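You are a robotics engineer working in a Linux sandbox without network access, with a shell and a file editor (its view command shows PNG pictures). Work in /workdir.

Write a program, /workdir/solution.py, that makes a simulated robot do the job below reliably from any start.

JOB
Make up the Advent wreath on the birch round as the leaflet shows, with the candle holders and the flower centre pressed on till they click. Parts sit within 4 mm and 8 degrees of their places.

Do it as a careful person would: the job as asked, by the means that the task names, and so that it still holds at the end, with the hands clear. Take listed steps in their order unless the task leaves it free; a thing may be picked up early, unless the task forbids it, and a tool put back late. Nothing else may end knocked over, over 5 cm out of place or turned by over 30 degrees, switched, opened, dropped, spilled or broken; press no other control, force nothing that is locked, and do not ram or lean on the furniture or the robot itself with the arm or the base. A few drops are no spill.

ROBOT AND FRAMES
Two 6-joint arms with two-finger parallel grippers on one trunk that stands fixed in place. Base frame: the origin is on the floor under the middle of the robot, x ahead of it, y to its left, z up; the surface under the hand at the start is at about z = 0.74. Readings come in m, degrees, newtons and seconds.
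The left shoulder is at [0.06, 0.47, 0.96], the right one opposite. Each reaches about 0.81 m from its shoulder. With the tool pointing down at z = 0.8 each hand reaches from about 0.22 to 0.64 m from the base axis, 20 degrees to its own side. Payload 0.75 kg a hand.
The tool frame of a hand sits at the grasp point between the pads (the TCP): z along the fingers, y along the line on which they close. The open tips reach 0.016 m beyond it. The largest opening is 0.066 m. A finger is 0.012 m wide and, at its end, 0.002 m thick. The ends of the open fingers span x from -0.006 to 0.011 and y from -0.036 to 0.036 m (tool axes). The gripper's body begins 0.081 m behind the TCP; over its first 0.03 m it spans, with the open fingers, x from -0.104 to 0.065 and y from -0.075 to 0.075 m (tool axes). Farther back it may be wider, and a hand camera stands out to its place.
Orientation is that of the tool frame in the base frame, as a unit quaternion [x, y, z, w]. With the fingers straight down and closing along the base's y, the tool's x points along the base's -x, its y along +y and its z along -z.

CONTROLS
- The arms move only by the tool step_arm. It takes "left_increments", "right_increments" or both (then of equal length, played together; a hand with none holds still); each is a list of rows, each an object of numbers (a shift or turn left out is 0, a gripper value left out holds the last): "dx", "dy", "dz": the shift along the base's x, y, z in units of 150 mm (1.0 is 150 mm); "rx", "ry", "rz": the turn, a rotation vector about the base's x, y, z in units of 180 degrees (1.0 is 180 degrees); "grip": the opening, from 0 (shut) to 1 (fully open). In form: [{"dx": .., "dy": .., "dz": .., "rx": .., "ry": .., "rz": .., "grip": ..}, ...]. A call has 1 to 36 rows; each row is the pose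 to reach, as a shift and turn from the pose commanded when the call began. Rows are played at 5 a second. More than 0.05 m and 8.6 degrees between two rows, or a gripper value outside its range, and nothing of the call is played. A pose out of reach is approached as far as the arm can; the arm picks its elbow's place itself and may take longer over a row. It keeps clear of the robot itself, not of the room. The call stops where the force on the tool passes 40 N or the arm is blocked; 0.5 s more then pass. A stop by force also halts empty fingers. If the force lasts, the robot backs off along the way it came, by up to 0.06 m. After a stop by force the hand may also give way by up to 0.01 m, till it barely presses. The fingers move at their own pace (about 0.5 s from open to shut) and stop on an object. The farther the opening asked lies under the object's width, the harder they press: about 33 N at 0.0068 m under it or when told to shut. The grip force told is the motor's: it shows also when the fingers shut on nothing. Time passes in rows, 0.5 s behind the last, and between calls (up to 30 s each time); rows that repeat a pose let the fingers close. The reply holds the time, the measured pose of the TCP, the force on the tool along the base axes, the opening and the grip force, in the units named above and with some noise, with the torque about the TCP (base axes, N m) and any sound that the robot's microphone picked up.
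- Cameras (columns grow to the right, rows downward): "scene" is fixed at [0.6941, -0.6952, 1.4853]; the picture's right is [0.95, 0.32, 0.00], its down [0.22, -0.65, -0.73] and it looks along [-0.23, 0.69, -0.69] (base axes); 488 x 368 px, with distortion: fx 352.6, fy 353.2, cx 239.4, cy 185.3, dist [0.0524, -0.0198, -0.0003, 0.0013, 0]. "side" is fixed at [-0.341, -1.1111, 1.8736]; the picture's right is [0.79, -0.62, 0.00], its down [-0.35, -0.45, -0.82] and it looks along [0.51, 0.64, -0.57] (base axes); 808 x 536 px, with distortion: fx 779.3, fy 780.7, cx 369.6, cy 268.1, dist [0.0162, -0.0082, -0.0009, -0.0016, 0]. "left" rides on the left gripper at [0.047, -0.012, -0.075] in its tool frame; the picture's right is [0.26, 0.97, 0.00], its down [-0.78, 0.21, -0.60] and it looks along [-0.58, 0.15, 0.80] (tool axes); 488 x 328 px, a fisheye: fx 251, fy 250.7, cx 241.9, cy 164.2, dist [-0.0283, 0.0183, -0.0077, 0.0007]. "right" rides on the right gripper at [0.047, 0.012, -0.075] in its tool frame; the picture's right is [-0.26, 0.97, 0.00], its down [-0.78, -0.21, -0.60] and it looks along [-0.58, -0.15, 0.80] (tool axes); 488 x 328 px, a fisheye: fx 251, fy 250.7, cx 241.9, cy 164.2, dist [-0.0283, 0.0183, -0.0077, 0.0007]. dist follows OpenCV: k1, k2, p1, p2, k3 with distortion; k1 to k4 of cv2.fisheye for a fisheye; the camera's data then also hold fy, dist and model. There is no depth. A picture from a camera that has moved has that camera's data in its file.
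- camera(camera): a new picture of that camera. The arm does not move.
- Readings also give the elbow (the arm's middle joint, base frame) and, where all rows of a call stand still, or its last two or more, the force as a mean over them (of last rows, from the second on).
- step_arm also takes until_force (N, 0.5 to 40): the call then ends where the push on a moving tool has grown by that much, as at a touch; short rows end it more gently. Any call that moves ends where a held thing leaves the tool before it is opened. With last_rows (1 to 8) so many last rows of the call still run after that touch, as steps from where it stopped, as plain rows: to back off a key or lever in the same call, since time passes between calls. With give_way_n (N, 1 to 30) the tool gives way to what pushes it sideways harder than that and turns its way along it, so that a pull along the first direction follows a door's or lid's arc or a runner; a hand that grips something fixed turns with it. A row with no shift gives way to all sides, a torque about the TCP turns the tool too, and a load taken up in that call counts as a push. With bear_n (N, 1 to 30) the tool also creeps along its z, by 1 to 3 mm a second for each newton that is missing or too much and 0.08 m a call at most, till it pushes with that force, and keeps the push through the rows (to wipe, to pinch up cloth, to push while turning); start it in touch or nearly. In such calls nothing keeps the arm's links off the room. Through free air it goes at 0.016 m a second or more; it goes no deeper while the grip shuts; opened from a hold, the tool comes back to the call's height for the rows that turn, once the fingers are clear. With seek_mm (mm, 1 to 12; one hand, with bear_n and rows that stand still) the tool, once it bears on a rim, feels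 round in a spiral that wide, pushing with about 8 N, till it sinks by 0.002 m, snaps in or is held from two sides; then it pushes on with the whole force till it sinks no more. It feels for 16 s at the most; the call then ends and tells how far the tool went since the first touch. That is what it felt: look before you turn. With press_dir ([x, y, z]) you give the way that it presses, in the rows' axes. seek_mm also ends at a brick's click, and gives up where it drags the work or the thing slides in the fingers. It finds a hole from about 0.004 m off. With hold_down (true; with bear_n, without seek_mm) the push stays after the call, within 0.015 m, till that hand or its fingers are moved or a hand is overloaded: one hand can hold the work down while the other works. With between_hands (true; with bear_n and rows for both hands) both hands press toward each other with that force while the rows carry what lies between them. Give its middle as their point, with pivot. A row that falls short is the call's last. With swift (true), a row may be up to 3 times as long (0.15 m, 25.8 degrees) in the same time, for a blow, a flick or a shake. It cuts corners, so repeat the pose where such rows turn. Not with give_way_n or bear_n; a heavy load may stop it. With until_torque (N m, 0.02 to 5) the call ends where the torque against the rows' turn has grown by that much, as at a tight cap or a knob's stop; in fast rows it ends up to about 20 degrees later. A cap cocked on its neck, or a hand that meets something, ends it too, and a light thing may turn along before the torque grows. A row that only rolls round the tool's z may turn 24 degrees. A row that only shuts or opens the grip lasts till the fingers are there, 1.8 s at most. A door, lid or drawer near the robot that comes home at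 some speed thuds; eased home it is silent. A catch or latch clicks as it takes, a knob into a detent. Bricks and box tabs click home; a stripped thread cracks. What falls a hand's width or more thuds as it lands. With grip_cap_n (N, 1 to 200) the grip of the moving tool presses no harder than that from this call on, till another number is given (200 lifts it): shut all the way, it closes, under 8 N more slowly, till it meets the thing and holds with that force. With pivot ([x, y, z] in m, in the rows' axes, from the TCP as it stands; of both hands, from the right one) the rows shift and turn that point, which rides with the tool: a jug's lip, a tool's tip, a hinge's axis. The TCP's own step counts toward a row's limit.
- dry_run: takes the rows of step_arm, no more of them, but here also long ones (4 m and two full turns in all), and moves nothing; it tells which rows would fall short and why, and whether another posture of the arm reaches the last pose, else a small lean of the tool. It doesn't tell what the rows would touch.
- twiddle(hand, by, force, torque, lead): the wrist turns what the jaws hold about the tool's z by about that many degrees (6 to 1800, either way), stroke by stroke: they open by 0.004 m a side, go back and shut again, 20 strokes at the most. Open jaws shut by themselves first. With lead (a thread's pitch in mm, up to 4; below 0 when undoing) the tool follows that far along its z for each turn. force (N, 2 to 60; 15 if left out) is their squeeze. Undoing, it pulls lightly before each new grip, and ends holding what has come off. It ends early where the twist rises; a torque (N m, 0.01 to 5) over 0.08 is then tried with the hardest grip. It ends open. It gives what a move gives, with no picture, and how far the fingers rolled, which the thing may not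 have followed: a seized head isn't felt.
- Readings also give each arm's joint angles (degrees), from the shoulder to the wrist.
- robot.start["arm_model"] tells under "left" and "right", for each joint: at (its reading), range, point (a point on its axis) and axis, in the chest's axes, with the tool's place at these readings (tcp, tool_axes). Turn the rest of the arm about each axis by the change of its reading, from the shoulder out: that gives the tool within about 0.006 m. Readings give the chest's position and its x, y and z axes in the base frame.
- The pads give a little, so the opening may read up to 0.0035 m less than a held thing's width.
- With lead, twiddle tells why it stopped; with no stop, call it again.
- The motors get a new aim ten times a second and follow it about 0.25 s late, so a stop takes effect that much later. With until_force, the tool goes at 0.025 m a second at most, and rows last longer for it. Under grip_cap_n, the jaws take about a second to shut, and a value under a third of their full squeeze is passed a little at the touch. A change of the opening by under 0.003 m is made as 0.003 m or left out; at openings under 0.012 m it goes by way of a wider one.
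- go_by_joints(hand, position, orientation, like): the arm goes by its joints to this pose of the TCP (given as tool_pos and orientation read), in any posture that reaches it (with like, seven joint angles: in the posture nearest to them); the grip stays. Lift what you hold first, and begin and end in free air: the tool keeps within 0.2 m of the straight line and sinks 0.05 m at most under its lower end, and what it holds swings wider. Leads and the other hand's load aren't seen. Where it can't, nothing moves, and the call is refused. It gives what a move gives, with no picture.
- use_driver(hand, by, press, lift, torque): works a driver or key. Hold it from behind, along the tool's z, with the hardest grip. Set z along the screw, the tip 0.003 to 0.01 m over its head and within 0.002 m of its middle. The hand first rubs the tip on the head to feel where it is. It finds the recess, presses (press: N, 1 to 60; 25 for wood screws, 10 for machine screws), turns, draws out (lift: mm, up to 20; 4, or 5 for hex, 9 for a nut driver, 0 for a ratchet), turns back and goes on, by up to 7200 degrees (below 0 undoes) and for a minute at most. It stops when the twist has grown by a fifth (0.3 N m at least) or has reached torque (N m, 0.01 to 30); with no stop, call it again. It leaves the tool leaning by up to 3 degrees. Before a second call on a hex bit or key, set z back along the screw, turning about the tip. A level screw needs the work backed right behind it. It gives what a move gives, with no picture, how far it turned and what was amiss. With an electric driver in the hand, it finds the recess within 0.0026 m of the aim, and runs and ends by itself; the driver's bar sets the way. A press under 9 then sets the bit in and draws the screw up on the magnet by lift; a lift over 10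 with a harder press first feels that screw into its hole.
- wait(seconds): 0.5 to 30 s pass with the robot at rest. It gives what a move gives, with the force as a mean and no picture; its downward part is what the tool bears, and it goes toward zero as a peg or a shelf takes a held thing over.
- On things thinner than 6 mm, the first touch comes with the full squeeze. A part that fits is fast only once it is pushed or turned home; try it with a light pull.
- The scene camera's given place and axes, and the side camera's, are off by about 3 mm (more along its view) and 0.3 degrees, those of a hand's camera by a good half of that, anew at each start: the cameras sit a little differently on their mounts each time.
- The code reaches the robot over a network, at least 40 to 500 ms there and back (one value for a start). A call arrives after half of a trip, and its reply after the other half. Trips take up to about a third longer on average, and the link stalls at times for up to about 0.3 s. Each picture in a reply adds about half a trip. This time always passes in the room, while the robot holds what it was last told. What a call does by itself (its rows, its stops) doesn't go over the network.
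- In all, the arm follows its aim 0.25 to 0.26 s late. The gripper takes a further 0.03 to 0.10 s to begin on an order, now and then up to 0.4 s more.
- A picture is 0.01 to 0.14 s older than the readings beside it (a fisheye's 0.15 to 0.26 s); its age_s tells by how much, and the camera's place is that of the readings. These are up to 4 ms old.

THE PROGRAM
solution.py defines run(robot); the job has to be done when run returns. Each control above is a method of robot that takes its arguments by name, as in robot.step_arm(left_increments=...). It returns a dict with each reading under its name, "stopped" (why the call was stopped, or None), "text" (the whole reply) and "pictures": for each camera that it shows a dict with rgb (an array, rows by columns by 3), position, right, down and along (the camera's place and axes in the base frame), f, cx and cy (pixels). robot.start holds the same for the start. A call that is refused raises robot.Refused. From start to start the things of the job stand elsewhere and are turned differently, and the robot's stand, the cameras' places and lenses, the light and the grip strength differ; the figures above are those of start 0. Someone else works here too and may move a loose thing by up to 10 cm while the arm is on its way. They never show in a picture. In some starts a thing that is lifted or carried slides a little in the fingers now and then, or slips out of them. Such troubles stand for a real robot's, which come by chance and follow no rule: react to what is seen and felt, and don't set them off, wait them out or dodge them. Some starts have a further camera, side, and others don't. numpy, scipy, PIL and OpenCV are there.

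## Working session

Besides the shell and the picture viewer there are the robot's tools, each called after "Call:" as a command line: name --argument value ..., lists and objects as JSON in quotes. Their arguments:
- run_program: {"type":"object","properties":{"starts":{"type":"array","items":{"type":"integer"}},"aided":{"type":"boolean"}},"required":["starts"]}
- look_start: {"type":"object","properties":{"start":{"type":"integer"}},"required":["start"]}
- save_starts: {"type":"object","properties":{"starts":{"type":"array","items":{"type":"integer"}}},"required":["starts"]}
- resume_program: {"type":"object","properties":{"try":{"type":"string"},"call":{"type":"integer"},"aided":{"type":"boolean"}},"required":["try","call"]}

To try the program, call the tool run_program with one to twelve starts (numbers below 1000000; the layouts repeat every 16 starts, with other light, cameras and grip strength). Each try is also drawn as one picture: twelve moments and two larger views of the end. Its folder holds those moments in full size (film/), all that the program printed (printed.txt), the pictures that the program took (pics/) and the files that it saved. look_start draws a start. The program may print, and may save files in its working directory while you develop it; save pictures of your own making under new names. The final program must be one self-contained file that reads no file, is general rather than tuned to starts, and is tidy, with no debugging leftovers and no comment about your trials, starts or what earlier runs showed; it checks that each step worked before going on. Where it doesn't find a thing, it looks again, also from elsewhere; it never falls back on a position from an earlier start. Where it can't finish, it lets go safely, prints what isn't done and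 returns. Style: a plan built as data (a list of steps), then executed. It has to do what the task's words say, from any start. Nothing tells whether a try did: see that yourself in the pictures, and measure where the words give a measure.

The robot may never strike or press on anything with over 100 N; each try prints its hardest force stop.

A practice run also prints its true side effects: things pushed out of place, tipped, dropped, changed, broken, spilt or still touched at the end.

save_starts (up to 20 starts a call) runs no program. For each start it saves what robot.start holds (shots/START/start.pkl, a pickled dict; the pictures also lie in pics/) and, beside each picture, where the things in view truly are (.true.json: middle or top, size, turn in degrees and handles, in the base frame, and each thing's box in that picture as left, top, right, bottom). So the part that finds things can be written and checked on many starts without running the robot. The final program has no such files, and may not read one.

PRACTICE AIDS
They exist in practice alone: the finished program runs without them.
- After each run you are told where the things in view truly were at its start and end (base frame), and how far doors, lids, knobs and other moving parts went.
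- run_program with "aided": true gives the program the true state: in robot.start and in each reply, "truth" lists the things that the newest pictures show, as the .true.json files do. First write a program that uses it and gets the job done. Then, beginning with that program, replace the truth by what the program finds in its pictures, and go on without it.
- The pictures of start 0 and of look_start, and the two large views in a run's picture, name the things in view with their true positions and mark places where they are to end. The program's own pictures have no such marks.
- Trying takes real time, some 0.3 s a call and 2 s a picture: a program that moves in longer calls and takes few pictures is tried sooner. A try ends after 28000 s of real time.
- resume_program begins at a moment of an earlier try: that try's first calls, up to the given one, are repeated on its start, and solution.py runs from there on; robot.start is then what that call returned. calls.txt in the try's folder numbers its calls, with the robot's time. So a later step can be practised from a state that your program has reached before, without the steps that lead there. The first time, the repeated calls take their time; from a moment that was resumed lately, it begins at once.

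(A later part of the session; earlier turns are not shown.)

View /workdir/v/a.png

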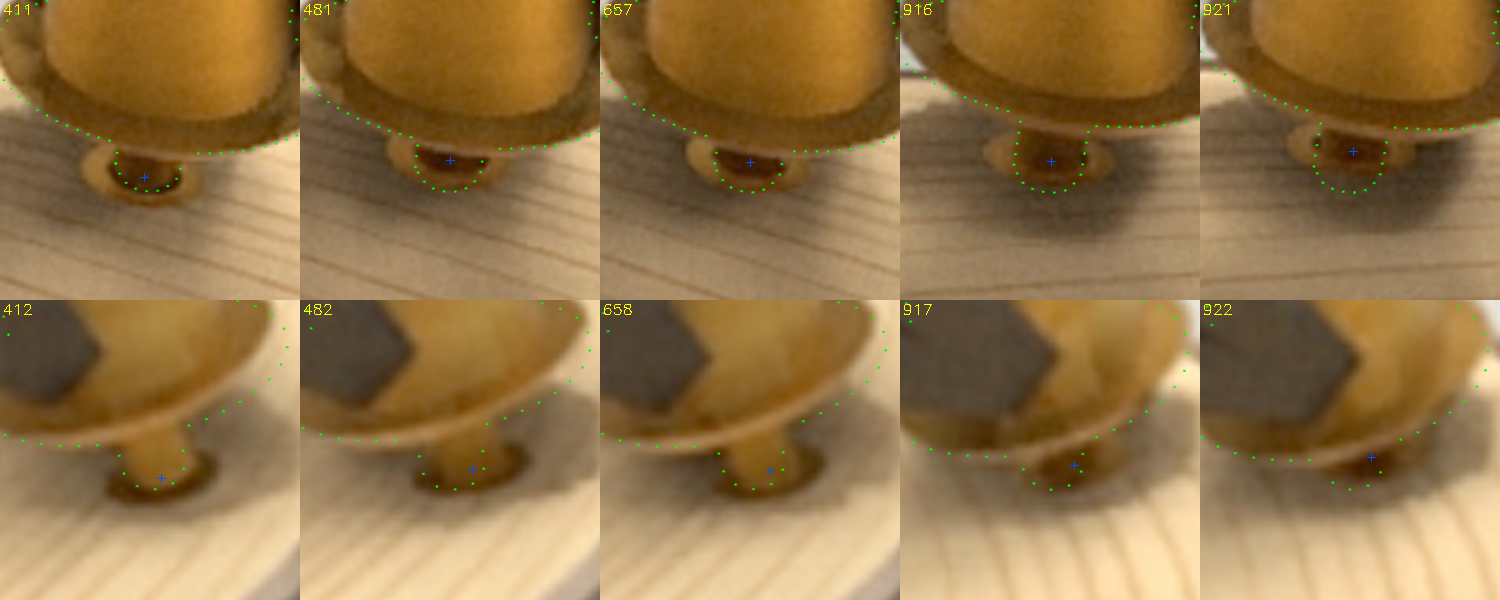

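```bash
cd /workdir; ls; wc -l src/*.py; cat build.sh
```

```text
__pycache__
build.sh
cal.pkl
common.py
dl.py
dl2.py
dots.py
e7cal.pkl
ed.py
lib.py
mount.pkl
pics
plant.py
rp.py
runs
shots
sim.py
solution.py
src
src_old
st.py
start0
t1.py
t10.py
t11.py
t12.py
t13.py
t14.py
t15.py
t16.py
t17.py
t18.py
t19.py
t2.py
t20.py
t21.py
t22.py
t23.py
t24.py
t25.py
t26.py
t27.py
t28.py
t29.py
t3.py
t30.py
t31.py
t32.py
t33.py
t34.py
t35.py
t36.py
t37.py
t38.py
t39.py
t4.py
t40.py
t41.py
t42.py
t43.py
t44.py
t45.py
t46.py
t47.py
t48.py
t49.py
t5.py
t50.py
t51.py
t52.py
t53.py
t54.py
t55.py
t6.py
t7.py
t8.py
t9.py
v
  164 src/a1_geometry.py
  286 src/a2_views.py
  187 src/a3_arm.py
  204 src/a4_world.py
  100 src/a5_sight.py
  149 src/a6_search.py
   89 src/a7_moves.py
  126 src/a8_grips.py
  243 src/a9_actions.py
   45 src/dev.py
   34 src/e2.py
   34 src/e3.py
   30 src/e4.py
   24 src/e5.py
   35 src/e6.py
   26 src/e7.py
    1 src/e8.py
   42 src/exp0.py
   22 src/kin0.py
  123 src/z_plan.py
 1964 total
#!/bin/bash
# build.sh dev [eN] : everything + recorder (+ experiment) ; build.sh : final (debug lines stripped)
cd /workdir
if [ -n "$1" ]; then cat src/a*.py src/z*.py src/dev.py ${2:+src/$2.py} > solution.py; else cat src/a*.py src/z*.py | grep -v '^ *debug(' > solution.py; fi
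python -m py_compile solution.py && wc -l solution.py
```

```bash
cd /workdir; cat src/a1_geometry.py src/a2_views.py
```

```text
"""Make up the Advent wreath on the birch round.

Both arms calibrate themselves on the holes of the round. Every part is then
found with a hand camera, gripped, measured again in the fingers, set in its
place and checked. Lengths are in metres and angles in radians.
"""
from contextlib import contextmanager
from copy import copy
from dataclasses import dataclass
from functools import cached_property

import cv2
import numpy as np
from scipy.ndimage import distance_transform_edt
from scipy.optimize import least_squares
from scipy.spatial import cKDTree
from scipy.spatial.transform import Rotation

MM, DEG = 1e-3, np.pi / 180
UP = np.array([0.0, 0.0, 1.0])


class Trouble(Exception):
    """A step did not go as planned."""


class Stopped(Trouble):
    """The robot broke off a move."""


class Lost(Trouble):
    """A part is no longer where it was last seen."""

    def __init__(self, part):
        super().__init__(f"lost sight of the {part.kind.name}")
        self.part = part


# ---------------------------------------------------------------- geometry

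def rot_x(a):
    c, s = np.cos(a), np.sin(a)
    return np.array([[1, 0, 0], [0, c, -s], [0, s, c]])


def rot_y(a):
    c, s = np.cos(a), np.sin(a)
    return np.array([[c, 0, s], [0, 1, 0], [-s, 0, c]])


def rot_z(a):
    c, s = np.cos(a), np.sin(a)
    return np.array([[c, -s, 0], [s, c, 0], [0, 0, 1]])


def turn(vector):
    """The rotation matrix of a rotation vector."""
    return cv2.Rodrigues(np.asarray(vector, float))[0]


def turn_of(matrix):
    """The rotation vector of a rotation matrix."""
    return Rotation.from_matrix(matrix).as_rotvec()


def pose(position, rotation=np.eye(3)):
    result = np.eye(4)
    result[:3, :3], result[:3, 3] = rotation, position
    return result


def inverse(frame):
    return pose(-frame[:3, 3] @ frame[:3, :3], frame[:3, :3].T)


def carry(frame, points):
    """Points given in a frame, expressed in that frame's parent."""
    return np.asarray(points) @ frame[:3, :3].T + frame[:3, 3]


def shifted(frame, shift):
    return pose(frame[:3, 3] + shift, frame[:3, :3])


def norm(vectors):
    return np.sqrt(np.sum(np.square(vectors), axis=-1))


def unit(vectors):
    return np.asarray(vectors) / np.maximum(norm(vectors), 1e-12)[..., None]


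def angle_between(a, b):
    return np.arccos(np.clip(np.sum(unit(a) * unit(b), axis=-1), -1, 1))


def wrap(angle, period=2 * np.pi):
    return (angle + period / 2) % period - period / 2


def heading(angle):
    return np.stack([np.cos(angle), np.sin(angle), np.zeros_like(angle)], axis=-1)


def bearing(vector):
    return np.arctan2(vector[..., 1], vector[..., 0])


def swing(source, target):
    """The smallest rotation that takes one direction to another."""
    axis = np.cross(source, target)
    if norm(axis) < 1e-9:
        axis = np.cross(source, [0.6, 0.8, 0.0])
    return turn(unit(axis) * angle_between(source, target))


def attitude(yaw, lean):
    """Fingers down, tips leaning out along the yaw, closing line level."""
    return rot_z(yaw) @ rot_y(-lean) @ np.diag([-1.0, 1.0, -1.0])


# -------------------------------------------------------------- kinematics

UPPER_ARM, FOREARM, WRIST_TO_TCP = np.array([0.0597, 0.0, 0.30]), 0.30, 0.1997
WRIST_REACH = 0.600
LINK_TO_TOOL = np.array([[0.0, 0, 1], [0, 1, 0], [-1, 0, 0]])
JOINT_LOW = np.array([-170, -95, -80, -150, 12, -165]) * DEG
JOINT_HIGH = np.array([170, 66, 82, 150, 120, 165]) * DEG


def forward(shoulder, q):
    """The tool frame at these joint angles."""
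    upper = rot_z(q[0]) @ rot_y(q[1])
    fore = upper @ rot_y(q[2])
    hand = fore @ rot_x(q[3]) @ rot_y(q[4]) @ rot_x(q[5])
    tcp = shoulder + upper @ UPPER_ARM + fore[:, 0] * FOREARM + hand[:, 0] * WRIST_TO_TCP
    return pose(tcp, hand @ LINK_TO_TOOL)


def backward(shoulder, tool):
    """The joint angles, elbow up, that come nearest to a tool frame."""
    wrist = tool[:3, 3] - WRIST_TO_TCP * tool[:3, 2] - shoulder
    upper, span = norm(UPPER_ARM), norm(wrist)
    rise = np.arcsin(wrist[2] / span)
    at_shoulder = np.arccos(np.clip((upper**2 + span**2 - FOREARM**2) / (2 * upper * span), -1, 1))
    at_wrist = np.arccos(np.clip((FOREARM**2 + span**2 - upper**2) / (2 * FOREARM * span), -1, 1))
    waist, lift = bearing(wrist), np.arctan2(UPPER_ARM[2], UPPER_ARM[0]) - rise - at_shoulder
    w = (rot_z(waist) @ rot_y(at_wrist - rise)).T @ tool[:3, :3] @ LINK_TO_TOOL.T
    return np.array([waist, lift, at_wrist - rise - lift, np.arctan2(w[1, 0], -w[2, 0]),
                     np.arccos(np.clip(w[0, 0], -1, 1)), np.arctan2(w[0, 1], w[0, 2])])


def solve(shoulder, tool):
    """Joint angles for a tool frame, or None where the arm is not at ease."""
    if norm(tool[:3, 3] - WRIST_TO_TCP * tool[:3, 2] - shoulder) > WRIST_REACH:
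        return None
    q = backward(shoulder, tool)
    return q if np.all((q > JOINT_LOW) & (q < JOINT_HIGH)) else None


def jacobian(function, x, step=1e-5):
    base = function(x)
    return np.stack([(function(x + d) - base) / step for d in np.eye(len(x)) * step], axis=-1)


# ------------------------------------------------------------------- views

def camera_frame(picture):
    axes = np.array([picture["right"], picture["down"], picture["along"]], float).T
    return pose(picture["position"], Rotation.from_matrix(axes).as_matrix())


class View:
    """A hand camera's picture, placed by the arm's calibration."""

    def __init__(self, picture, arm):
        self.rgb, self.arm, self.width = picture["rgb"], arm, arm.width
        self.focal = np.array([picture["f"], picture["fy"]])
        self.centre = np.array([picture["cx"], picture["cy"]])
        self.lens = np.r_[np.asarray(picture["dist"], float)[::-1], 1.0]
        self.q = arm.q
        self.place()

    def frame_for(self, errors):
        tool = forward(self.arm.shoulder, self.q + errors[:6])
        return tool @ pose(errors[6:9], turn(errors[9:12])) @ self.arm.mount

    def place(self):
        self.tool = forward(self.arm.shoulder, self.q + self.arm.errors[:6])
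        self.frame = self.frame_for(self.arm.errors)
        self.eye = self.frame[:3, 3]
        return self

    def project(self, points, frame=None):
        frame = self.frame if frame is None else frame
        local = (np.asarray(points) - frame[:3, 3]) @ frame[:3, :3]
        off_axis = np.maximum(norm(local[..., :2]), 1e-12)
        angle = np.minimum(np.arctan2(off_axis, local[..., 2]), 1.5)
        radius = angle * np.polyval(self.lens, angle**2)
        return self.centre + self.focal * local[..., :2] * (radius / off_axis)[..., None]

    def rays(self, pixels):
        flat = (np.asarray(pixels, float) - self.centre) / self.focal
        radius = angle = np.maximum(norm(flat), 1e-12)
        for _ in range(4):
            angle = radius / np.polyval(self.lens, angle**2)
        local = np.concatenate([flat * (np.sin(angle) / radius)[..., None], np.cos(angle)[..., None]], -1)
        return local @ self.frame[:3, :3].T

    def on_level(self, pixels, z):
        rays = self.rays(pixels)
        return self.eye + rays * ((z - self.eye[2]) / np.minimum(rays[..., 2], -1e-3))[..., None]

    @cached_property
    def smooth(self):
        return blur(self.rgb, 0.7)

    @cached_property
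    def tones(self):
        """Log red/green, log blue/green and log green, each against the mat's."""
        red, green, blue = cv2.split(np.log(self.smooth + 6) - self.arm.white)
        return red - green, blue - green, green

    @property
    def fingers(self):
        return [carry(self.tool, finger_points(self.width, side)) for side in (-1, 1)]

    @cached_property
    def clear(self):
        """1 where neither a finger nor the lens hood is in the way."""
        mask = np.zeros(self.rgb.shape[:2], np.uint8)
        cv2.circle(mask, self.centre.astype(int).tolist(), 256, 1, -1)
        for finger in self.fingers:
            fill(mask, self.project(finger), 0)
        return cv2.erode(mask, disc(5), borderValue=0).astype(np.float32)

    def without(self, *bodies):
        """This view with convex bodies, given by points, masked out as well."""
        other, mask = copy(self), self.clear.copy()
        for points in bodies:
            fill(mask, self.project(points), 0)
        other.clear = cv2.erode(mask, disc(3))
        return other

    @cached_property
    def colours(self):
        """For each colour of the parts, from -1 (surely not) to 1 (surely)."""
        red, blue, green = self.tones
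        across, down = np.gradient(np.log(np.exp(green) + 0.1))
        a, b, c = (blur(product, 2.2) for product in (across * across, down * down, across * down))
        grain = np.sqrt(np.maximum((a + b) / 2 - np.hypot((a - b) / 2, c), 0))
        grain = np.log(cv2.medianBlur(np.clip(grain * 1275, 0, 255).astype(np.uint8), 13) / np.float32(1275) + 0.005)
        soft_red, soft_blue = blur(red, 1.5), blur(blue, 1.5)
        tests = {"green": [(-0.17 - red) / 0.1],
                 "red": [(red - 0.75) / 0.2, (blue + 0.7) / 0.15],
                 "pink": [(red - 0.39) / 0.08, (0.95 - red) / 0.1, (blue + 0.2 + 0.35 * red) / 0.1],
                 "brass": [(-0.6 - blue) / 0.15, (red - 0.05) / 0.1, (-blue - red) / 0.1],
                 "scales": [(grain + 3.2) / 0.4, (soft_red - 0.07) / 0.04, (0.42 - soft_red) / 0.06, (soft_blue + 0.33) / 0.06]}
        colours = {name: np.clip(np.min(margins, axis=0), -1, 1) for name, margins in tests.items()}
        glint = (red > -0.03) & (blue > 0.03) & (green > -0.6) & (blur(colours["pink"], 6) > -0.8)
        colours["pink"] = np.maximum(colours["pink"], cv2.morphologyEx(colours["pink"], cv2.MORPH_CLOSE, disc(21)) * glint - ~glint)
        return {**colours, "pin": (red - blue) / 0.15, "bore": -np.log(norm(self.smooth) + 30) / 0.3}


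def disc(size):
    return cv2.getStructuringElement(cv2.MORPH_ELLIPSE, (size, size))


def blur(image, sigma):
    return cv2.GaussianBlur(np.float32(image), (0, 0), sigma)


def fill(image, pixels, value):
    cv2.fillConvexPoly(image, cv2.convexHull(np.int32(np.clip(pixels, -2000, 2000) * 16)), value, shift=4)


def sample(image, pixels):
    """An image's values at a table of pixels; 0 outside it."""
    return cv2.remap(image, np.float32(pixels), None, cv2.INTER_LINEAR)


def find_dots(view):
    """Dark spots on bare wood: column, row and area of each."""
    grey = blur(view.rgb @ np.float32([0.45, 0.45, 0.1]), 0.7)
    ground = cv2.morphologyEx(grey, cv2.MORPH_CLOSE, disc(25))
    dark = (grey < 0.68 * ground) & (ground > 60)
    count, labels, boxes, _ = cv2.connectedComponentsWithStats(dark.astype(np.uint8))
    dots = []
    for label in range(1, count):
        x, y, w, h, area = boxes[label]
        cut = min(x, y) < 4 or x + w > grey.shape[1] - 4 or y + h > grey.shape[0] - 4
        if cut or not max(3, 0.45 * w * h) <= area <= 1200:
            continue
        window = np.s_[y - 4:y + h + 4, x - 4:x + w + 4]
        spot = (labels[window] == label).astype(np.uint8)
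        inner = cv2.dilate(spot, np.ones((3, 3), np.uint8))
        ring = (cv2.dilate(spot, disc(7)) > 0) & (inner == 0)
        wood = np.median(grey[window][ring])
        red, green, blue = np.median(view.rgb[window][ring], axis=0)
        if grey[window][ring].min() < 0.62 * wood or grey[window].min() > 0.58 * wood:
            continue
        weight = np.clip(0.9 - grey[window] / wood, 0, 0.45) / 0.45 * inner
        if red > 1.1 * blue and green > 0.6 * red and weight.sum() > 1:
            rows, columns = np.mgrid[window]
            dots.append([np.average(columns, weights=weight), np.average(rows, weights=weight), weight.sum()])
    return np.array(dots).reshape(-1, 3)


def pair_up(found, expected, limit):
    """Indices of the found and expected points that are each other's nearest."""
    if not len(found) or not len(expected):
        return np.zeros((2, 0), int)
    apart = norm(found[:, None] - expected[None])
    pairs = [(i, j) for i, j in enumerate(apart.argmin(1)) if apart[i, j] < limit and apart[:, j].argmin() == i]
    return np.array(pairs, int).reshape(-1, 2).T


# ------------------------------------------------------------- calibration

TABLE_TOP, MAT_TOP, RACK_TOP, ROUND_TOP = 0.740, 0.748, 0.767, 0.773
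RACK_ROWS = (0.19, 0.26, 0.33, -0.19)
RACK_HOLES = np.array([(x, y, RACK_TOP) for y in RACK_ROWS for x in (-0.105, -0.035, 0.035, 0.105)])
ROUND_RADIUS, HOLE_RING = 0.131, 0.103
HOLE_ANGLES = (45 + 30 * np.arange(12)) * DEG
ARM_DOUBT = np.r_[np.array([1.5, 0.6, 0.6, 4, 1.2, 2.5]) * DEG, [2 * MM] * 3, [0.25 * DEG] * 3]
DOT_NOISE = 0.35


def flat_frame(x, y, yaw):
    return pose([x, y, 0], rot_z(yaw))


def holes_of(x, y, yaw):
    """The round's twelve holes, anticlockwise; every third takes a holder."""
    return np.array([x, y, ROUND_TOP]) + HOLE_RING * heading(HOLE_ANGLES + yaw)


def find_round(view):
    """The round's place in one view and its dots by hole, without prior knowledge."""
    dots = find_dots(view)
    flat = view.on_level(dots[:, :2], ROUND_TOP) @ [1, 1j, 0]
    ring = HOLE_RING * np.exp(1j * HOLE_ANGLES)
    guesses = []
    for a in flat:
        for b in flat:
            scale = (b - a) / (ring[1] - ring[0])
            if 0.7 < abs(scale) < 1.4:
                miss = np.abs(flat[:, None] - (a + scale * (ring - ring[0]))).min(0)
                guesses.append((np.exp(-(miss / 0.015)**2).sum(), a - scale * ring[0], scale))
    best = None
    for _, middle, scale in sorted(guesses, key=lambda guess: -guess[0])[:8]:
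        spot = np.array([middle.real, middle.imag, np.angle(scale)])
        holes, bent = holes_of(*spot), np.zeros(6)

        def seen(change):
            return view.project(holes, pose(view.eye + change[:3], turn(change[3:]) @ view.frame[:3, :3]))

        i, j = pair_up(np.c_[flat.real, flat.imag], (middle + scale * ring).view(float).reshape(-1, 2), 0.018)
        for limit in (6, 3, 1.5):
            if len(i) >= 4:
                bent = least_squares(lambda c: np.r_[(seen(c)[j] - dots[i, :2]).ravel(), c[:3] / 0.04, c[3:] / 0.1],
                                     bent, loss="soft_l1").x
                i, j = pair_up(dots[:, :2], seen(bent), limit)
        if len(i) >= 6 and norm(bent[3:]) < 12 * DEG and (best is None or len(i) > len(best[1])):
            best = spot, i, j
    if best is None:
        return None
    spot, i, j = best
    reach = holes_of(*spot)[j] - view.eye
    size = dots[i, 2] * norm(reach)**3 / -reach[:, 2]
    first = int(np.argmax([size[j % 3 == k].mean() if np.any(j % 3 == k) else 0 for k in range(3)]))
    yaw = wrap(spot[2] + first * 30 * DEG, 90 * DEG)
    j = (j + round((spot[2] - yaw) / (30 * DEG))) % 12
    return np.r_[spot[:2], yaw], dots[i, :2], j


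class Calibration:
    """One estimate of both arms' errors and of the place and turn of the round and of the mat."""

    def __init__(self, arms):
        self.state = np.zeros(30)
        self.cover = np.diag(np.r_[ARM_DOUBT, ARM_DOUBT, np.ones(6)]**2)
        self.spot, self.mat = self.state[24:27], self.state[27:]
        self.slots = {arm.side: slice(12 * k, 12 * k + 12) for k, arm in enumerate(arms)}
        for arm in arms:
            arm.errors = self.state[self.slots[arm.side]]

    @property
    def middle(self):
        return np.r_[self.spot[:2], ROUND_TOP]

    def holes(self, state=None):
        """The twelve holes of the round, then those of the racks."""
        state = self.state if state is None else state
        return np.vstack([holes_of(*state[24:27]), carry(flat_frame(*state[27:]), RACK_HOLES)])

    def predict(self, state, sightings):
        holes = self.holes(state)
        return np.concatenate([view.project(holes[j], view.frame_for(state[self.slots[view.arm.side]])).ravel()
                               for view, _, j in sightings])

    def learn(self, sightings):
        """Take (view, pixels, holes) sightings in, if they agree with each other."""
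        sightings = [sighting for sighting in sightings if len(sighting[2])]
        if not sightings:
            return False
        seen = np.concatenate([pixels.ravel() for _, pixels, _ in sightings])
        state, known = self.state.copy(), np.linalg.inv(self.cover)
        for tolerance in (30, 10, 3, 1.5, 1, 1):
            miss = seen - self.predict(state, sightings)
            slope = jacobian(lambda s: self.predict(s, sightings), state)
            weighted = slope.T / (1 + (miss / tolerance)**2) / DOT_NOISE**2
            cover = np.linalg.inv(known + weighted @ slope)
            state = state + cover @ (weighted @ miss - known @ (state - self.state))
        self.miss = np.percentile(np.abs(miss), 70)
        if self.miss < 1.5:
            self.state[:], self.cover = state, cover
        return self.miss < 1.5

    def sighting(self, view, holes, slack):
        """The dots of a view that lie about where these holes are expected."""
        holes = np.array(list(holes), int)
        dots, expected = find_dots(view), self.holes()[holes]
        room = cv2.distanceTransform(view.clear.astype(np.uint8), cv2.DIST_L2, 3)
        dots = dots[room[dots[:, 1].astype(int), dots[:, 0].astype(int)] > 1 + 0.6 * np.sqrt(dots[:, 2]), :2]
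        found = view.on_level(dots, expected[0, 2] if len(holes) else ROUND_TOP)
        i, j = pair_up(found, expected, 3 * slack + 3 * MM)
        if len(i):
            moves = found[i] - expected[j]
            agreed = norm(moves - np.median(moves, axis=0)) < 3 * MM + slack
            i, j = i[agreed], j[agreed]
        return view, dots[i], holes[j]

    def follow(self, sightings, slack):
        """Refresh the place of the round, which may have slid, and place the views anew."""
        self.cover[24:27, 24:27] += np.diag([slack, slack, slack / HOLE_RING / 2])**2
        agreed = self.learn(sightings)
        for view, _, _ in sightings:
            view.place()
        return agreed

    @contextmanager
    def supple(self):
        """For a while, let the arms' errors give way to what is seen in their present postures."""
        errors, cover = self.state[:24].copy(), self.cover.copy()
        self.cover[:24, :24] += np.diag(np.tile(np.r_[[0.2 * DEG] * 6, np.zeros(6)], 2)**2)
        try:
            yield
        finally:
            self.state[:24], self.cover = errors, cover
```

```bash
cd /workdir; cat src/a3_arm.py src/a4_world.py
```

```text
# -------------------------------------------------------------------- arms

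MAX_OPENING = 0.066
# How far a joint rests from its aim after being dragged to larger or to smaller angles.
LAG_UP = np.array([-0.22, 0.35, -0.3, -0.25, -0.25, -0.25]) * DEG
LAG_DOWN = np.array([0.2, 2.5, 0.7, 0.25, 0.45, 0.25]) * DEG
PLAY_DOUBT = np.array([0.1, 0.2, 0.3, 0.4, 0.3, 0.3]) * DEG
STIFFNESS = np.array([43, 265, 227, 10, 37, 10])


def between(start, end, pace, spin=6 * DEG):
    """Frames along a straight line, the end included."""
    shift, twist = (end - start)[:3, 3], turn_of(end[:3, :3] @ start[:3, :3].T)
    count = int(np.ceil(max(norm(shift) / pace, norm(twist) / spin, 1)))
    return [pose(start[:3, 3] + share * shift, turn(share * twist) @ start[:3, :3])
            for share in np.arange(1, count + 1) / count]


def sweep(shoulder, start, end, pace=0.03):
    """Joint angles along a straight line in joint space, easing out."""
    for count in range(1, 200):
        path = start + np.sin(np.linspace(0, np.pi / 2, count + 1))[:, None] * (end - start)
        frames = [forward(shoulder, q) for q in path]
        if all(len(between(a, b, pace)) == 1 for a, b in zip(frames, frames[1:])):
            return list(path[1:])


class Play:
    """Guesses at the two ends of each joint's dead band, sharpened by how the joint answers small moves."""

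    def __init__(self, random, lag):
        self.random = random
        self.ends = np.array([LAG_UP, LAG_DOWN])[:, None] + random.normal(size=(400, 6)) * PLAY_DOUBT
        self.ends += random.normal(size=self.ends.shape) * (LAG_DOWN - LAG_UP) / 7
        self.learn(lag, np.zeros(6))

    def moves(self, lag, guesses=None):
        """How far the joints would move from these lags behind their aims, by each guess."""
        low, high = self.ends[:, :guesses]
        return np.clip(lag[..., None, :], low, high) - lag[..., None, :]

    def learn(self, lag, moved):
        odds = (1 + ((self.moves(lag) - moved) / (0.15 * DEG))**2)**-3
        for joint, chance in enumerate((odds / odds.sum(0)).T):
            self.ends[:, :, joint] = self.ends[:, self.random.choice(len(chance), len(chance), p=chance), joint]
        self.ends += self.random.normal(size=self.ends.shape) * 0.04 * DEG


class Arm:
    """One arm. Joint angles are the motors'; frames are the calibrated ones."""

    def __init__(self, robot, side):
        self.robot, self.side, self.errors = robot, side, np.zeros(12)
        model, start = robot.start["arm_model"][side], robot.start
        self.shoulder = np.array(start["chest position"]) + np.array(model["point"][1]) @ np.array(start["chest axes"])
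        self.read(start)
        self.aim = self.q.copy()
        self.mount = inverse(forward(self.shoulder, self.q)) @ camera_frame(start["pictures"][side])
        self.random = np.random.default_rng(0)
        self.home = pose([0.36, 0.5 * np.sign(self.shoulder[1]), 1.0], attitude(0, 10 * DEG))
        self.load = self.white = self.other = self.play = None

    def read(self, reply):
        """Take a reply in; the joint angles are refined by the tool's pose, which is told more finely."""
        mirror = -np.sign(self.shoulder[1])
        q = (np.delete(reply[self.side + "_joint angles"], 2) * [mirror, 1, 1, mirror, 1, mirror] - [0, 0, 90, 0, 0, 0]) * DEG
        told = pose(reply[self.side + "_tool_pos"], Rotation.from_quat(reply[self.side + "_orientation"]).as_matrix())

        def misfit(angles):
            tool = forward(self.shoulder, angles)
            return np.r_[(tool - told)[:3, 3] / (0.1 * MM), turn_of(tool[:3, :3] @ told[:3, :3].T) / (0.05 * DEG), (angles - q) / (0.04 * DEG)]

        self.q = q - np.linalg.lstsq(jacobian(misfit, q), misfit(q), rcond=None)[0]
        self.width, self.force = reply[self.side + "_width"], np.array(reply[self.side + "_contact_force"])
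        self.reply = reply

    def order(self, control, **arguments):
        reply = getattr(self.robot, control)(**arguments)
        self.read(reply)
        self.other.read(reply)
        return reply

    def tool_at(self, q):
        return forward(self.shoulder, q + self.errors[:6])

    @property
    def tool(self):
        return self.tool_at(self.q)

    @property
    def shape(self):
        """Points on the hand and on its load, in the tool frame."""
        return np.vstack([hand_points(self.width)] + ([self.load.points] if self.load else []))

    def joints_for(self, tool):
        return backward(self.shoulder, tool) - self.errors[:6]

    def look(self):
        return View(self.robot.camera(camera=self.side)["pictures"][self.side], self)

    def send(self, frames, grip=None, **options):
        """Play motor frames as the rows of one call."""
        origin, rows = forward(self.shoulder, self.aim), []
        for frame in frames:
            shift, spin = (frame - origin)[:3, 3] / 0.15, turn_of(frame[:3, :3] @ origin[:3, :3].T) / np.pi
            rows.append(dict(zip(("dx", "dy", "dz", "rx", "ry", "rz"), np.r_[shift, spin].round(9).tolist())))
            if grip is not None:
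                rows[-1]["grip"] = float(np.clip(grip / MAX_OPENING, 0, 1))
        reply = self.order("step_arm", **{self.side + "_increments": rows}, **options)
        self.aim = self.q.copy() if reply["stopped"] else backward(self.shoulder, frames[-1])
        if reply["stopped"]:
            raise Stopped(reply["stopped"])
        return reply

    def shift(self, shift, rows=1, rest=0, **options):
        origin = forward(self.shoulder, self.aim)
        shares = np.minimum(np.arange(1, rows + rest + 1) / rows, 1)
        return self.send([shifted(origin, share * np.asarray(shift)) for share in shares], **options)

    def set_grip(self, opening, **options):
        return self.shift(np.zeros(3), grip=opening, **options)

    def pull(self, q, rest=1, **options):
        """Aim at joint angles, whatever holds the arm back."""
        frames = between(forward(self.shoulder, self.aim), forward(self.shoulder, q), 0.006, 2 * DEG)[-30:]
        return self.send(frames + frames[-1:] * rest, **options)

    def relax(self):
        """Aim so that the arm neither moves nor pushes."""
        return self.pull(self.q - (LAG_UP + LAG_DOWN) / 2)

    def drive(self, path, rest=0, **options):
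        """Drag the joints along a path of angles, each aim leading by the joint's friction."""
        frames, last, lag = [forward(self.shoulder, self.aim)], self.q, self.q - self.aim
        for q in path:
            moving = np.clip(np.abs(q - last) / (0.15 * DEG), 0, 1)
            lag = np.clip(lag + moving * (np.where(q > last, LAG_UP, LAG_DOWN) - lag), LAG_UP, LAG_DOWN)
            frames += between(frames[-1], forward(self.shoulder, q - lag), 0.049, 8.5 * DEG)
            last = q
        frames = frames[1:] + frames[-1:] * rest
        for first in range(0, len(frames), 36):
            self.send(frames[first:first + 36], **options)
        self.play = Play(self.random, self.q - self.aim)

    def line(self, tool, pace=0.015, **options):
        self.drive([self.joints_for(frame) for frame in between(self.tool, tool, pace)], **options)

    def glide(self, q, **options):
        self.drive(sweep(self.shoulder, self.q, q), **options)

    def jump(self, q):
        """Go to q by the robot's own planner, which also resets its aim."""
        tool = forward(self.shoulder, q)
        self.order("go_by_joints", hand=self.side, position=tool[:3, 3].tolist(), like=list(self.reply[self.side + "_joint angles"]),
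                   orientation=Rotation.from_matrix(tool[:3, :3]).as_quat().tolist())
        self.aim = np.array(q)

    def nudge(self, point, target, weights=(1, 1, 0.5), learn=True):
        """One shift of the aim that should bring a point of the tool to a target despite friction."""
        origin, before = forward(self.shoulder, self.aim), self.q
        aiming = jacobian(lambda shift: backward(self.shoulder, shifted(origin, shift)), np.zeros(3))
        moving = jacobian(lambda q: carry(self.tool_at(q), point), before)
        wanted, lag = target - carry(self.tool, point), before - self.aim
        best, slip = wanted, self.random.normal(size=(16, 6)) * 0.05 * DEG
        for spread in (12 * MM, 5 * MM, 2 * MM, 0.7 * MM):
            shifts = np.vstack([best, best + self.random.normal(size=(1000, 3)) * spread])
            moves = self.play.moves(lag - shifts @ aiming.T, 16)
            misses = ((moves + slip * np.tanh(moves / (0.1 * DEG))) @ moving.T - wanted) * weights
            best = shifts[np.argmin(np.mean(np.sum(misses**2, -1), 1) + 0.001 * np.sum(shifts**2, -1))]
        debug('nudge', best / MM, 'want', wanted / MM, 'exp', self.play.moves(lag - aiming @ best).mean(0) @ moving.T / MM, (self.play.moves(lag - aiming @ best).mean(0) / DEG).round(2).tolist())
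        self.shift(best, rows=int(norm(best) / 0.012) + 1, rest=1)
        debug('   got', moving @ (self.q - before) / MM, ((self.q - before) / DEG).round(2).tolist())
        if learn:
            self.play.learn(before - self.aim, self.q - before)
        return carry(self.tool, point) - target

    def settle(self, point, target, tolerance, tries=10):
        """Nudge until a point of the tool is at a target; tells whether it got there."""
        tolerance = np.asarray(tolerance)
        miss = carry(self.tool, point) - target
        for _ in range(tries):
            if norm(miss / tolerance) < 1:
                break
            miss = self.nudge(point, target, tolerance.min() / tolerance)
        return norm(miss / tolerance) < 1


# ------------------------------------------------------------------- world

def lathe(rings, count):
    """Points on circles about the z axis, each given by height and radius."""
    circle = heading(np.arange(count) * 2 * np.pi / count)
    return (rings[:, None, :1] * UP + rings[:, None, 1:] * circle).reshape(-1, 3)


class Kind:
    """A sort of part: convex round pieces as (height, radius) in mm above its foot, and any leaves."""

    def __init__(self, name, pieces, middle, core, bore=None, leaves=0, leaf=()):
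        self.name, self.middle, self.core, self.leaves = name, middle * MM, core * MM, leaves
        self.colour, sections = pieces[-1][0], [np.array(rings, float) for _, rings in pieces]
        self.pieces = [(colour, lathe(rings * MM, 36)) for (colour, _), rings in zip(pieces, sections)]
        self.bore = None if bore is None else np.array(bore) * MM
        if leaves:
            blade = np.array([(x, side * y, 4) for x, y in leaf for side in (-1, 1)]) * MM
            self.pieces += [(self.colour, blade @ rot_z(2 * np.pi * k / leaves)) for k in range(leaves)]
            sections.append(np.array([(0, leaf[-1][0] / 2), (0, leaf[-1][0]), (3, leaf[-1][0])]))
        self.rings = np.vstack(sections) * MM
        self.hull = lathe(self.rings, 24 if leaves else 12)
        self.height, self.radius = self.rings.max(0)
        solid = np.zeros((200, 200), np.uint8)
        for rings in sections:
            fill(solid, np.vstack([rings[:, ::-1], rings[:, ::-1] * [0, 1]]) + [0, 40], 1)
        self.gaps = (distance_transform_edt(1 - solid) - distance_transform_edt(solid) + solid) * MM

    def distance(self, height, radius):
        place = np.stack([height / MM + 40, radius / MM], -1)
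        cell = np.clip(place, 0, 199)
        return self.gaps[tuple(np.rint(cell).astype(int).T)].T + norm(place - cell) * MM

    def at(self, middle, axis=UP, spin=0.0):
        return Part(self, pose(middle - self.middle * axis, swing(UP, axis) @ rot_z(spin)))


PIN = [(0, 1.9), (1.5, 2.8), (16, 2.8)]
BALL = [(37.8 - 16.7 * np.cos(a), 16.7 * np.sin(a)) for a in np.linspace(0, np.pi, 19)]
GREEN = Kind("green leaf whorl", [("green", [(0, 8), (12, 8)])], 4, 34, (12, 3), 6,
             [(0, 0), (20, 15), (31, 17.4), (41, 15.5), (51, 10.5), (58, 5.7), (64, 0)])
RED = Kind("red petal whorl", [("red", [(0, 8), (12, 8)])], 4, 30, (12, 3), 7,
           [(0, 0), (17, 13.5), (27, 14.7), (35, 12.5), (42, 8.8), (47, 4.9), (52, 0)])
CENTRE = Kind("flower centre", [("brass", [(0, 8.7), (12.5, 8.7), (14.2, 7.8), (16.6, 4.5)])], 8, 8, (0, 3.3))
HOLDER = Kind("candle holder", [("brass", [(0, 2.8), (1.5, 3.8), (16, 3.8)]), ("brass", [(15.5, 18.8), (16.3, 18.8)]),
                                ("brass", [(36, 13.6), (37, 13.6)]), ("brass", [(16, 12.8), (36, 12.8)])], 26, 13, (37, 11.4))
CONE = Kind("pine cone pick", [("pin", PIN), ("scales", [(15, 9), (19, 15), (26, 17.5), (35, 17.5), (45, 12.5), (54, 5)])], 33, 16)
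BAUBLE = Kind("bauble pick", [("pin", PIN), ("brass", [(15.3, 5.8), (23, 5.8)]), ("pink", BALL)], 37.8, 17)
CANDLE = Kind("red candle", [("red", [(0, 9.5), (1, 10.3), (86, 10.3), (96, 3)])], 48, 10)
ROUND = Kind("birch round", [("wood", [(0, 133), (25, 133)]), ("green", [(25, 3), (58, 3)])], 25, 133)


@dataclass(eq=False)
class Part:
    """A part with its frame: the origin is its foot and z is its axis."""
    kind: Kind
    frame: np.ndarray

    @property
    def foot(self):
        return self.frame[:3, 3]

    @property
    def axis(self):
        return self.frame[:3, 2]

    @property
    def middle(self):
        return self.foot + self.kind.middle * self.axis

    @property
    def tilt(self):
        return angle_between(self.axis, UP)

    @property
    def points(self):
        return carry(self.frame, self.kind.hull)

    def moved(self, frame):
        return Part(self.kind, frame @ self.frame)

    def changed(self, change):
        """The part shifted by change[:3] and turned about its middle by change[3:]."""
        return self.moved(pose(self.middle + change[:3], turn(change[3:])) @ pose(-self.middle))

    def change_from(self, other):
        return np.r_[self.middle - other.middle, turn_of(self.frame[:3, :3] @ other.frame[:3, :3].T)]

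    def distance(self, points):
        offset = points - self.foot
        height = offset @ self.axis
        return self.kind.distance(height, norm(offset - height[..., None] * self.axis))


def lattice(xs, ys, zs):
    return np.stack(np.meshgrid(xs, ys, zs), -1).reshape(-1, 3) * MM


def finger_points(opening, side):
    """Points on one finger, in the tool frame."""
    points = []
    for z in (16, 12, 7, 2, -4, -11, -19, -28, -38, -50, -63, -76):
        low, high, thick = (np.interp(z, (-76, -50, 16), ends) for ends in ((-20, -24, -4), (20, 28, 7), (26, 28, 2)))
        points.append(lattice(np.linspace(low, high, 3), side * (opening / MM / 2 + np.array([0, thick])), [z]))
    return np.vstack(points)


HAND_BODY = np.vstack([lattice((-20, 0, 20), np.linspace(-75, 75, 11), (-100, -76)),
                       lattice((-40, 18), (-22, 0, 22), np.linspace(-230, -85, 7)),
                       lattice((-112, -90, -68), (-22, 0, 22), (-140, -96)),
                       lattice((44, 66), (-20, 0, 20), (-85,)), lattice((57,), (-20, 0, 20), (-73,))])


def hand_points(opening):
    return np.vstack([finger_points(opening, -1), finger_points(opening, 1), HAND_BODY])


def block(x, y, z):
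    """A box between these bounds: its frame and half sizes."""
    bounds = np.array([x, y, z], float)
    return pose(bounds.mean(1)), np.diff(bounds)[:, 0] / 2


HOLE_DEPTH = 0.015
MAT_BLOCKS = ([block((-0.16, 0.16), (-0.42, 0.42), (0, MAT_TOP))]
              + [block((-0.12, 0.12), (y - 0.015, y + 0.015), (0, RACK_TOP)) for y in RACK_ROWS])
STATION_BLOCKS = [block((-0.174, 0.062), (0.463, 0.8), (0, 0.823)),
                  (pose([0.185, 0, MAT_TOP], rot_y(31 * DEG)) @ pose([0.1, 0, 0.15]), np.array([0.1, 0.23, 0.16])),
                  block((-0.4, 0.6), (-1, 1), (0, TABLE_TOP))]


class World:
    """What is known of the table: the station, the mat with its racks, the round and the parts."""

    def __init__(self, arms):
        self.arms, self.calibration = arms, Calibration(arms)
        self.loose, self.filled = [], []
        arms[0].other, arms[1].other = arms[1], arms[0]

    def without(self, part):
        other = copy(self)
        other.loose = [loose for loose in self.loose if loose is not part]
        return other

    @property
    def wreath(self):
        return flat_frame(*self.calibration.spot)

    @property
    def parts(self):
        return self.loose + [place.part.moved(self.wreath) for place in self.filled]

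    @property
    def mat(self):
        return flat_frame(*self.calibration.mat)

    @property
    def round(self):
        return ROUND.at(self.calibration.middle)

    @property
    def blocks(self):
        mat = self.mat
        return [(mat @ frame, half) for frame, half in MAT_BLOCKS + STATION_BLOCKS]

    def fixed_distance(self, points):
        gaps = self.round.distance(points)
        for frame, half in self.blocks:
            beyond = np.abs(carry(inverse(frame), points)) - half
            gaps = np.minimum(gaps, norm(np.maximum(beyond, 0)) + np.minimum(beyond.max(-1), 0))
        return gaps

    def in_sight(self, eye, points):
        """Which points no rack, box or leaflet hides from an eye, and which aren't sunk into the round."""
        free = self.round.distance(points) > -1.5 * MM
        for frame, half in self.blocks[1:-1]:
            start, way = carry(inverse(frame), eye), (points - eye) @ frame[:3, :3] + 1e-9
            near, far = (-np.sign(way) * half - start) / way, (np.sign(way) * half - start) / way
            free &= np.maximum(near.max(-1), 0) > np.minimum(far.min(-1), 1)
        return free

    def distance(self, points):
        """How far each point is from everything known."""
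        gaps, flat = self.fixed_distance(points), points.reshape(-1, 3)
        low, high = flat.min(0) - 0.1, flat.max(0) + 0.1
        for part in self.parts:
            if np.all((low < part.middle) & (part.middle < high)):
                gaps = np.minimum(gaps, part.distance(points))
        return gaps

    def clearance(self, points):
        return self.distance(points).min()

    def taken(self, point, margin):
        return any(part.distance(point[None])[0] < margin for part in self.parts)

    def socket(self, part):
        """The mouth of the hole that a part stands in, if any."""
        holes = self.calibration.holes()
        miss = holes - HOLE_DEPTH * UP - part.foot
        near = (norm(miss[:, :2]) < 5 * MM) & (np.abs(miss[:, 2]) < 7 * MM) & (part.tilt < 12 * DEG)
        return holes[near][0] if near.any() else None
```

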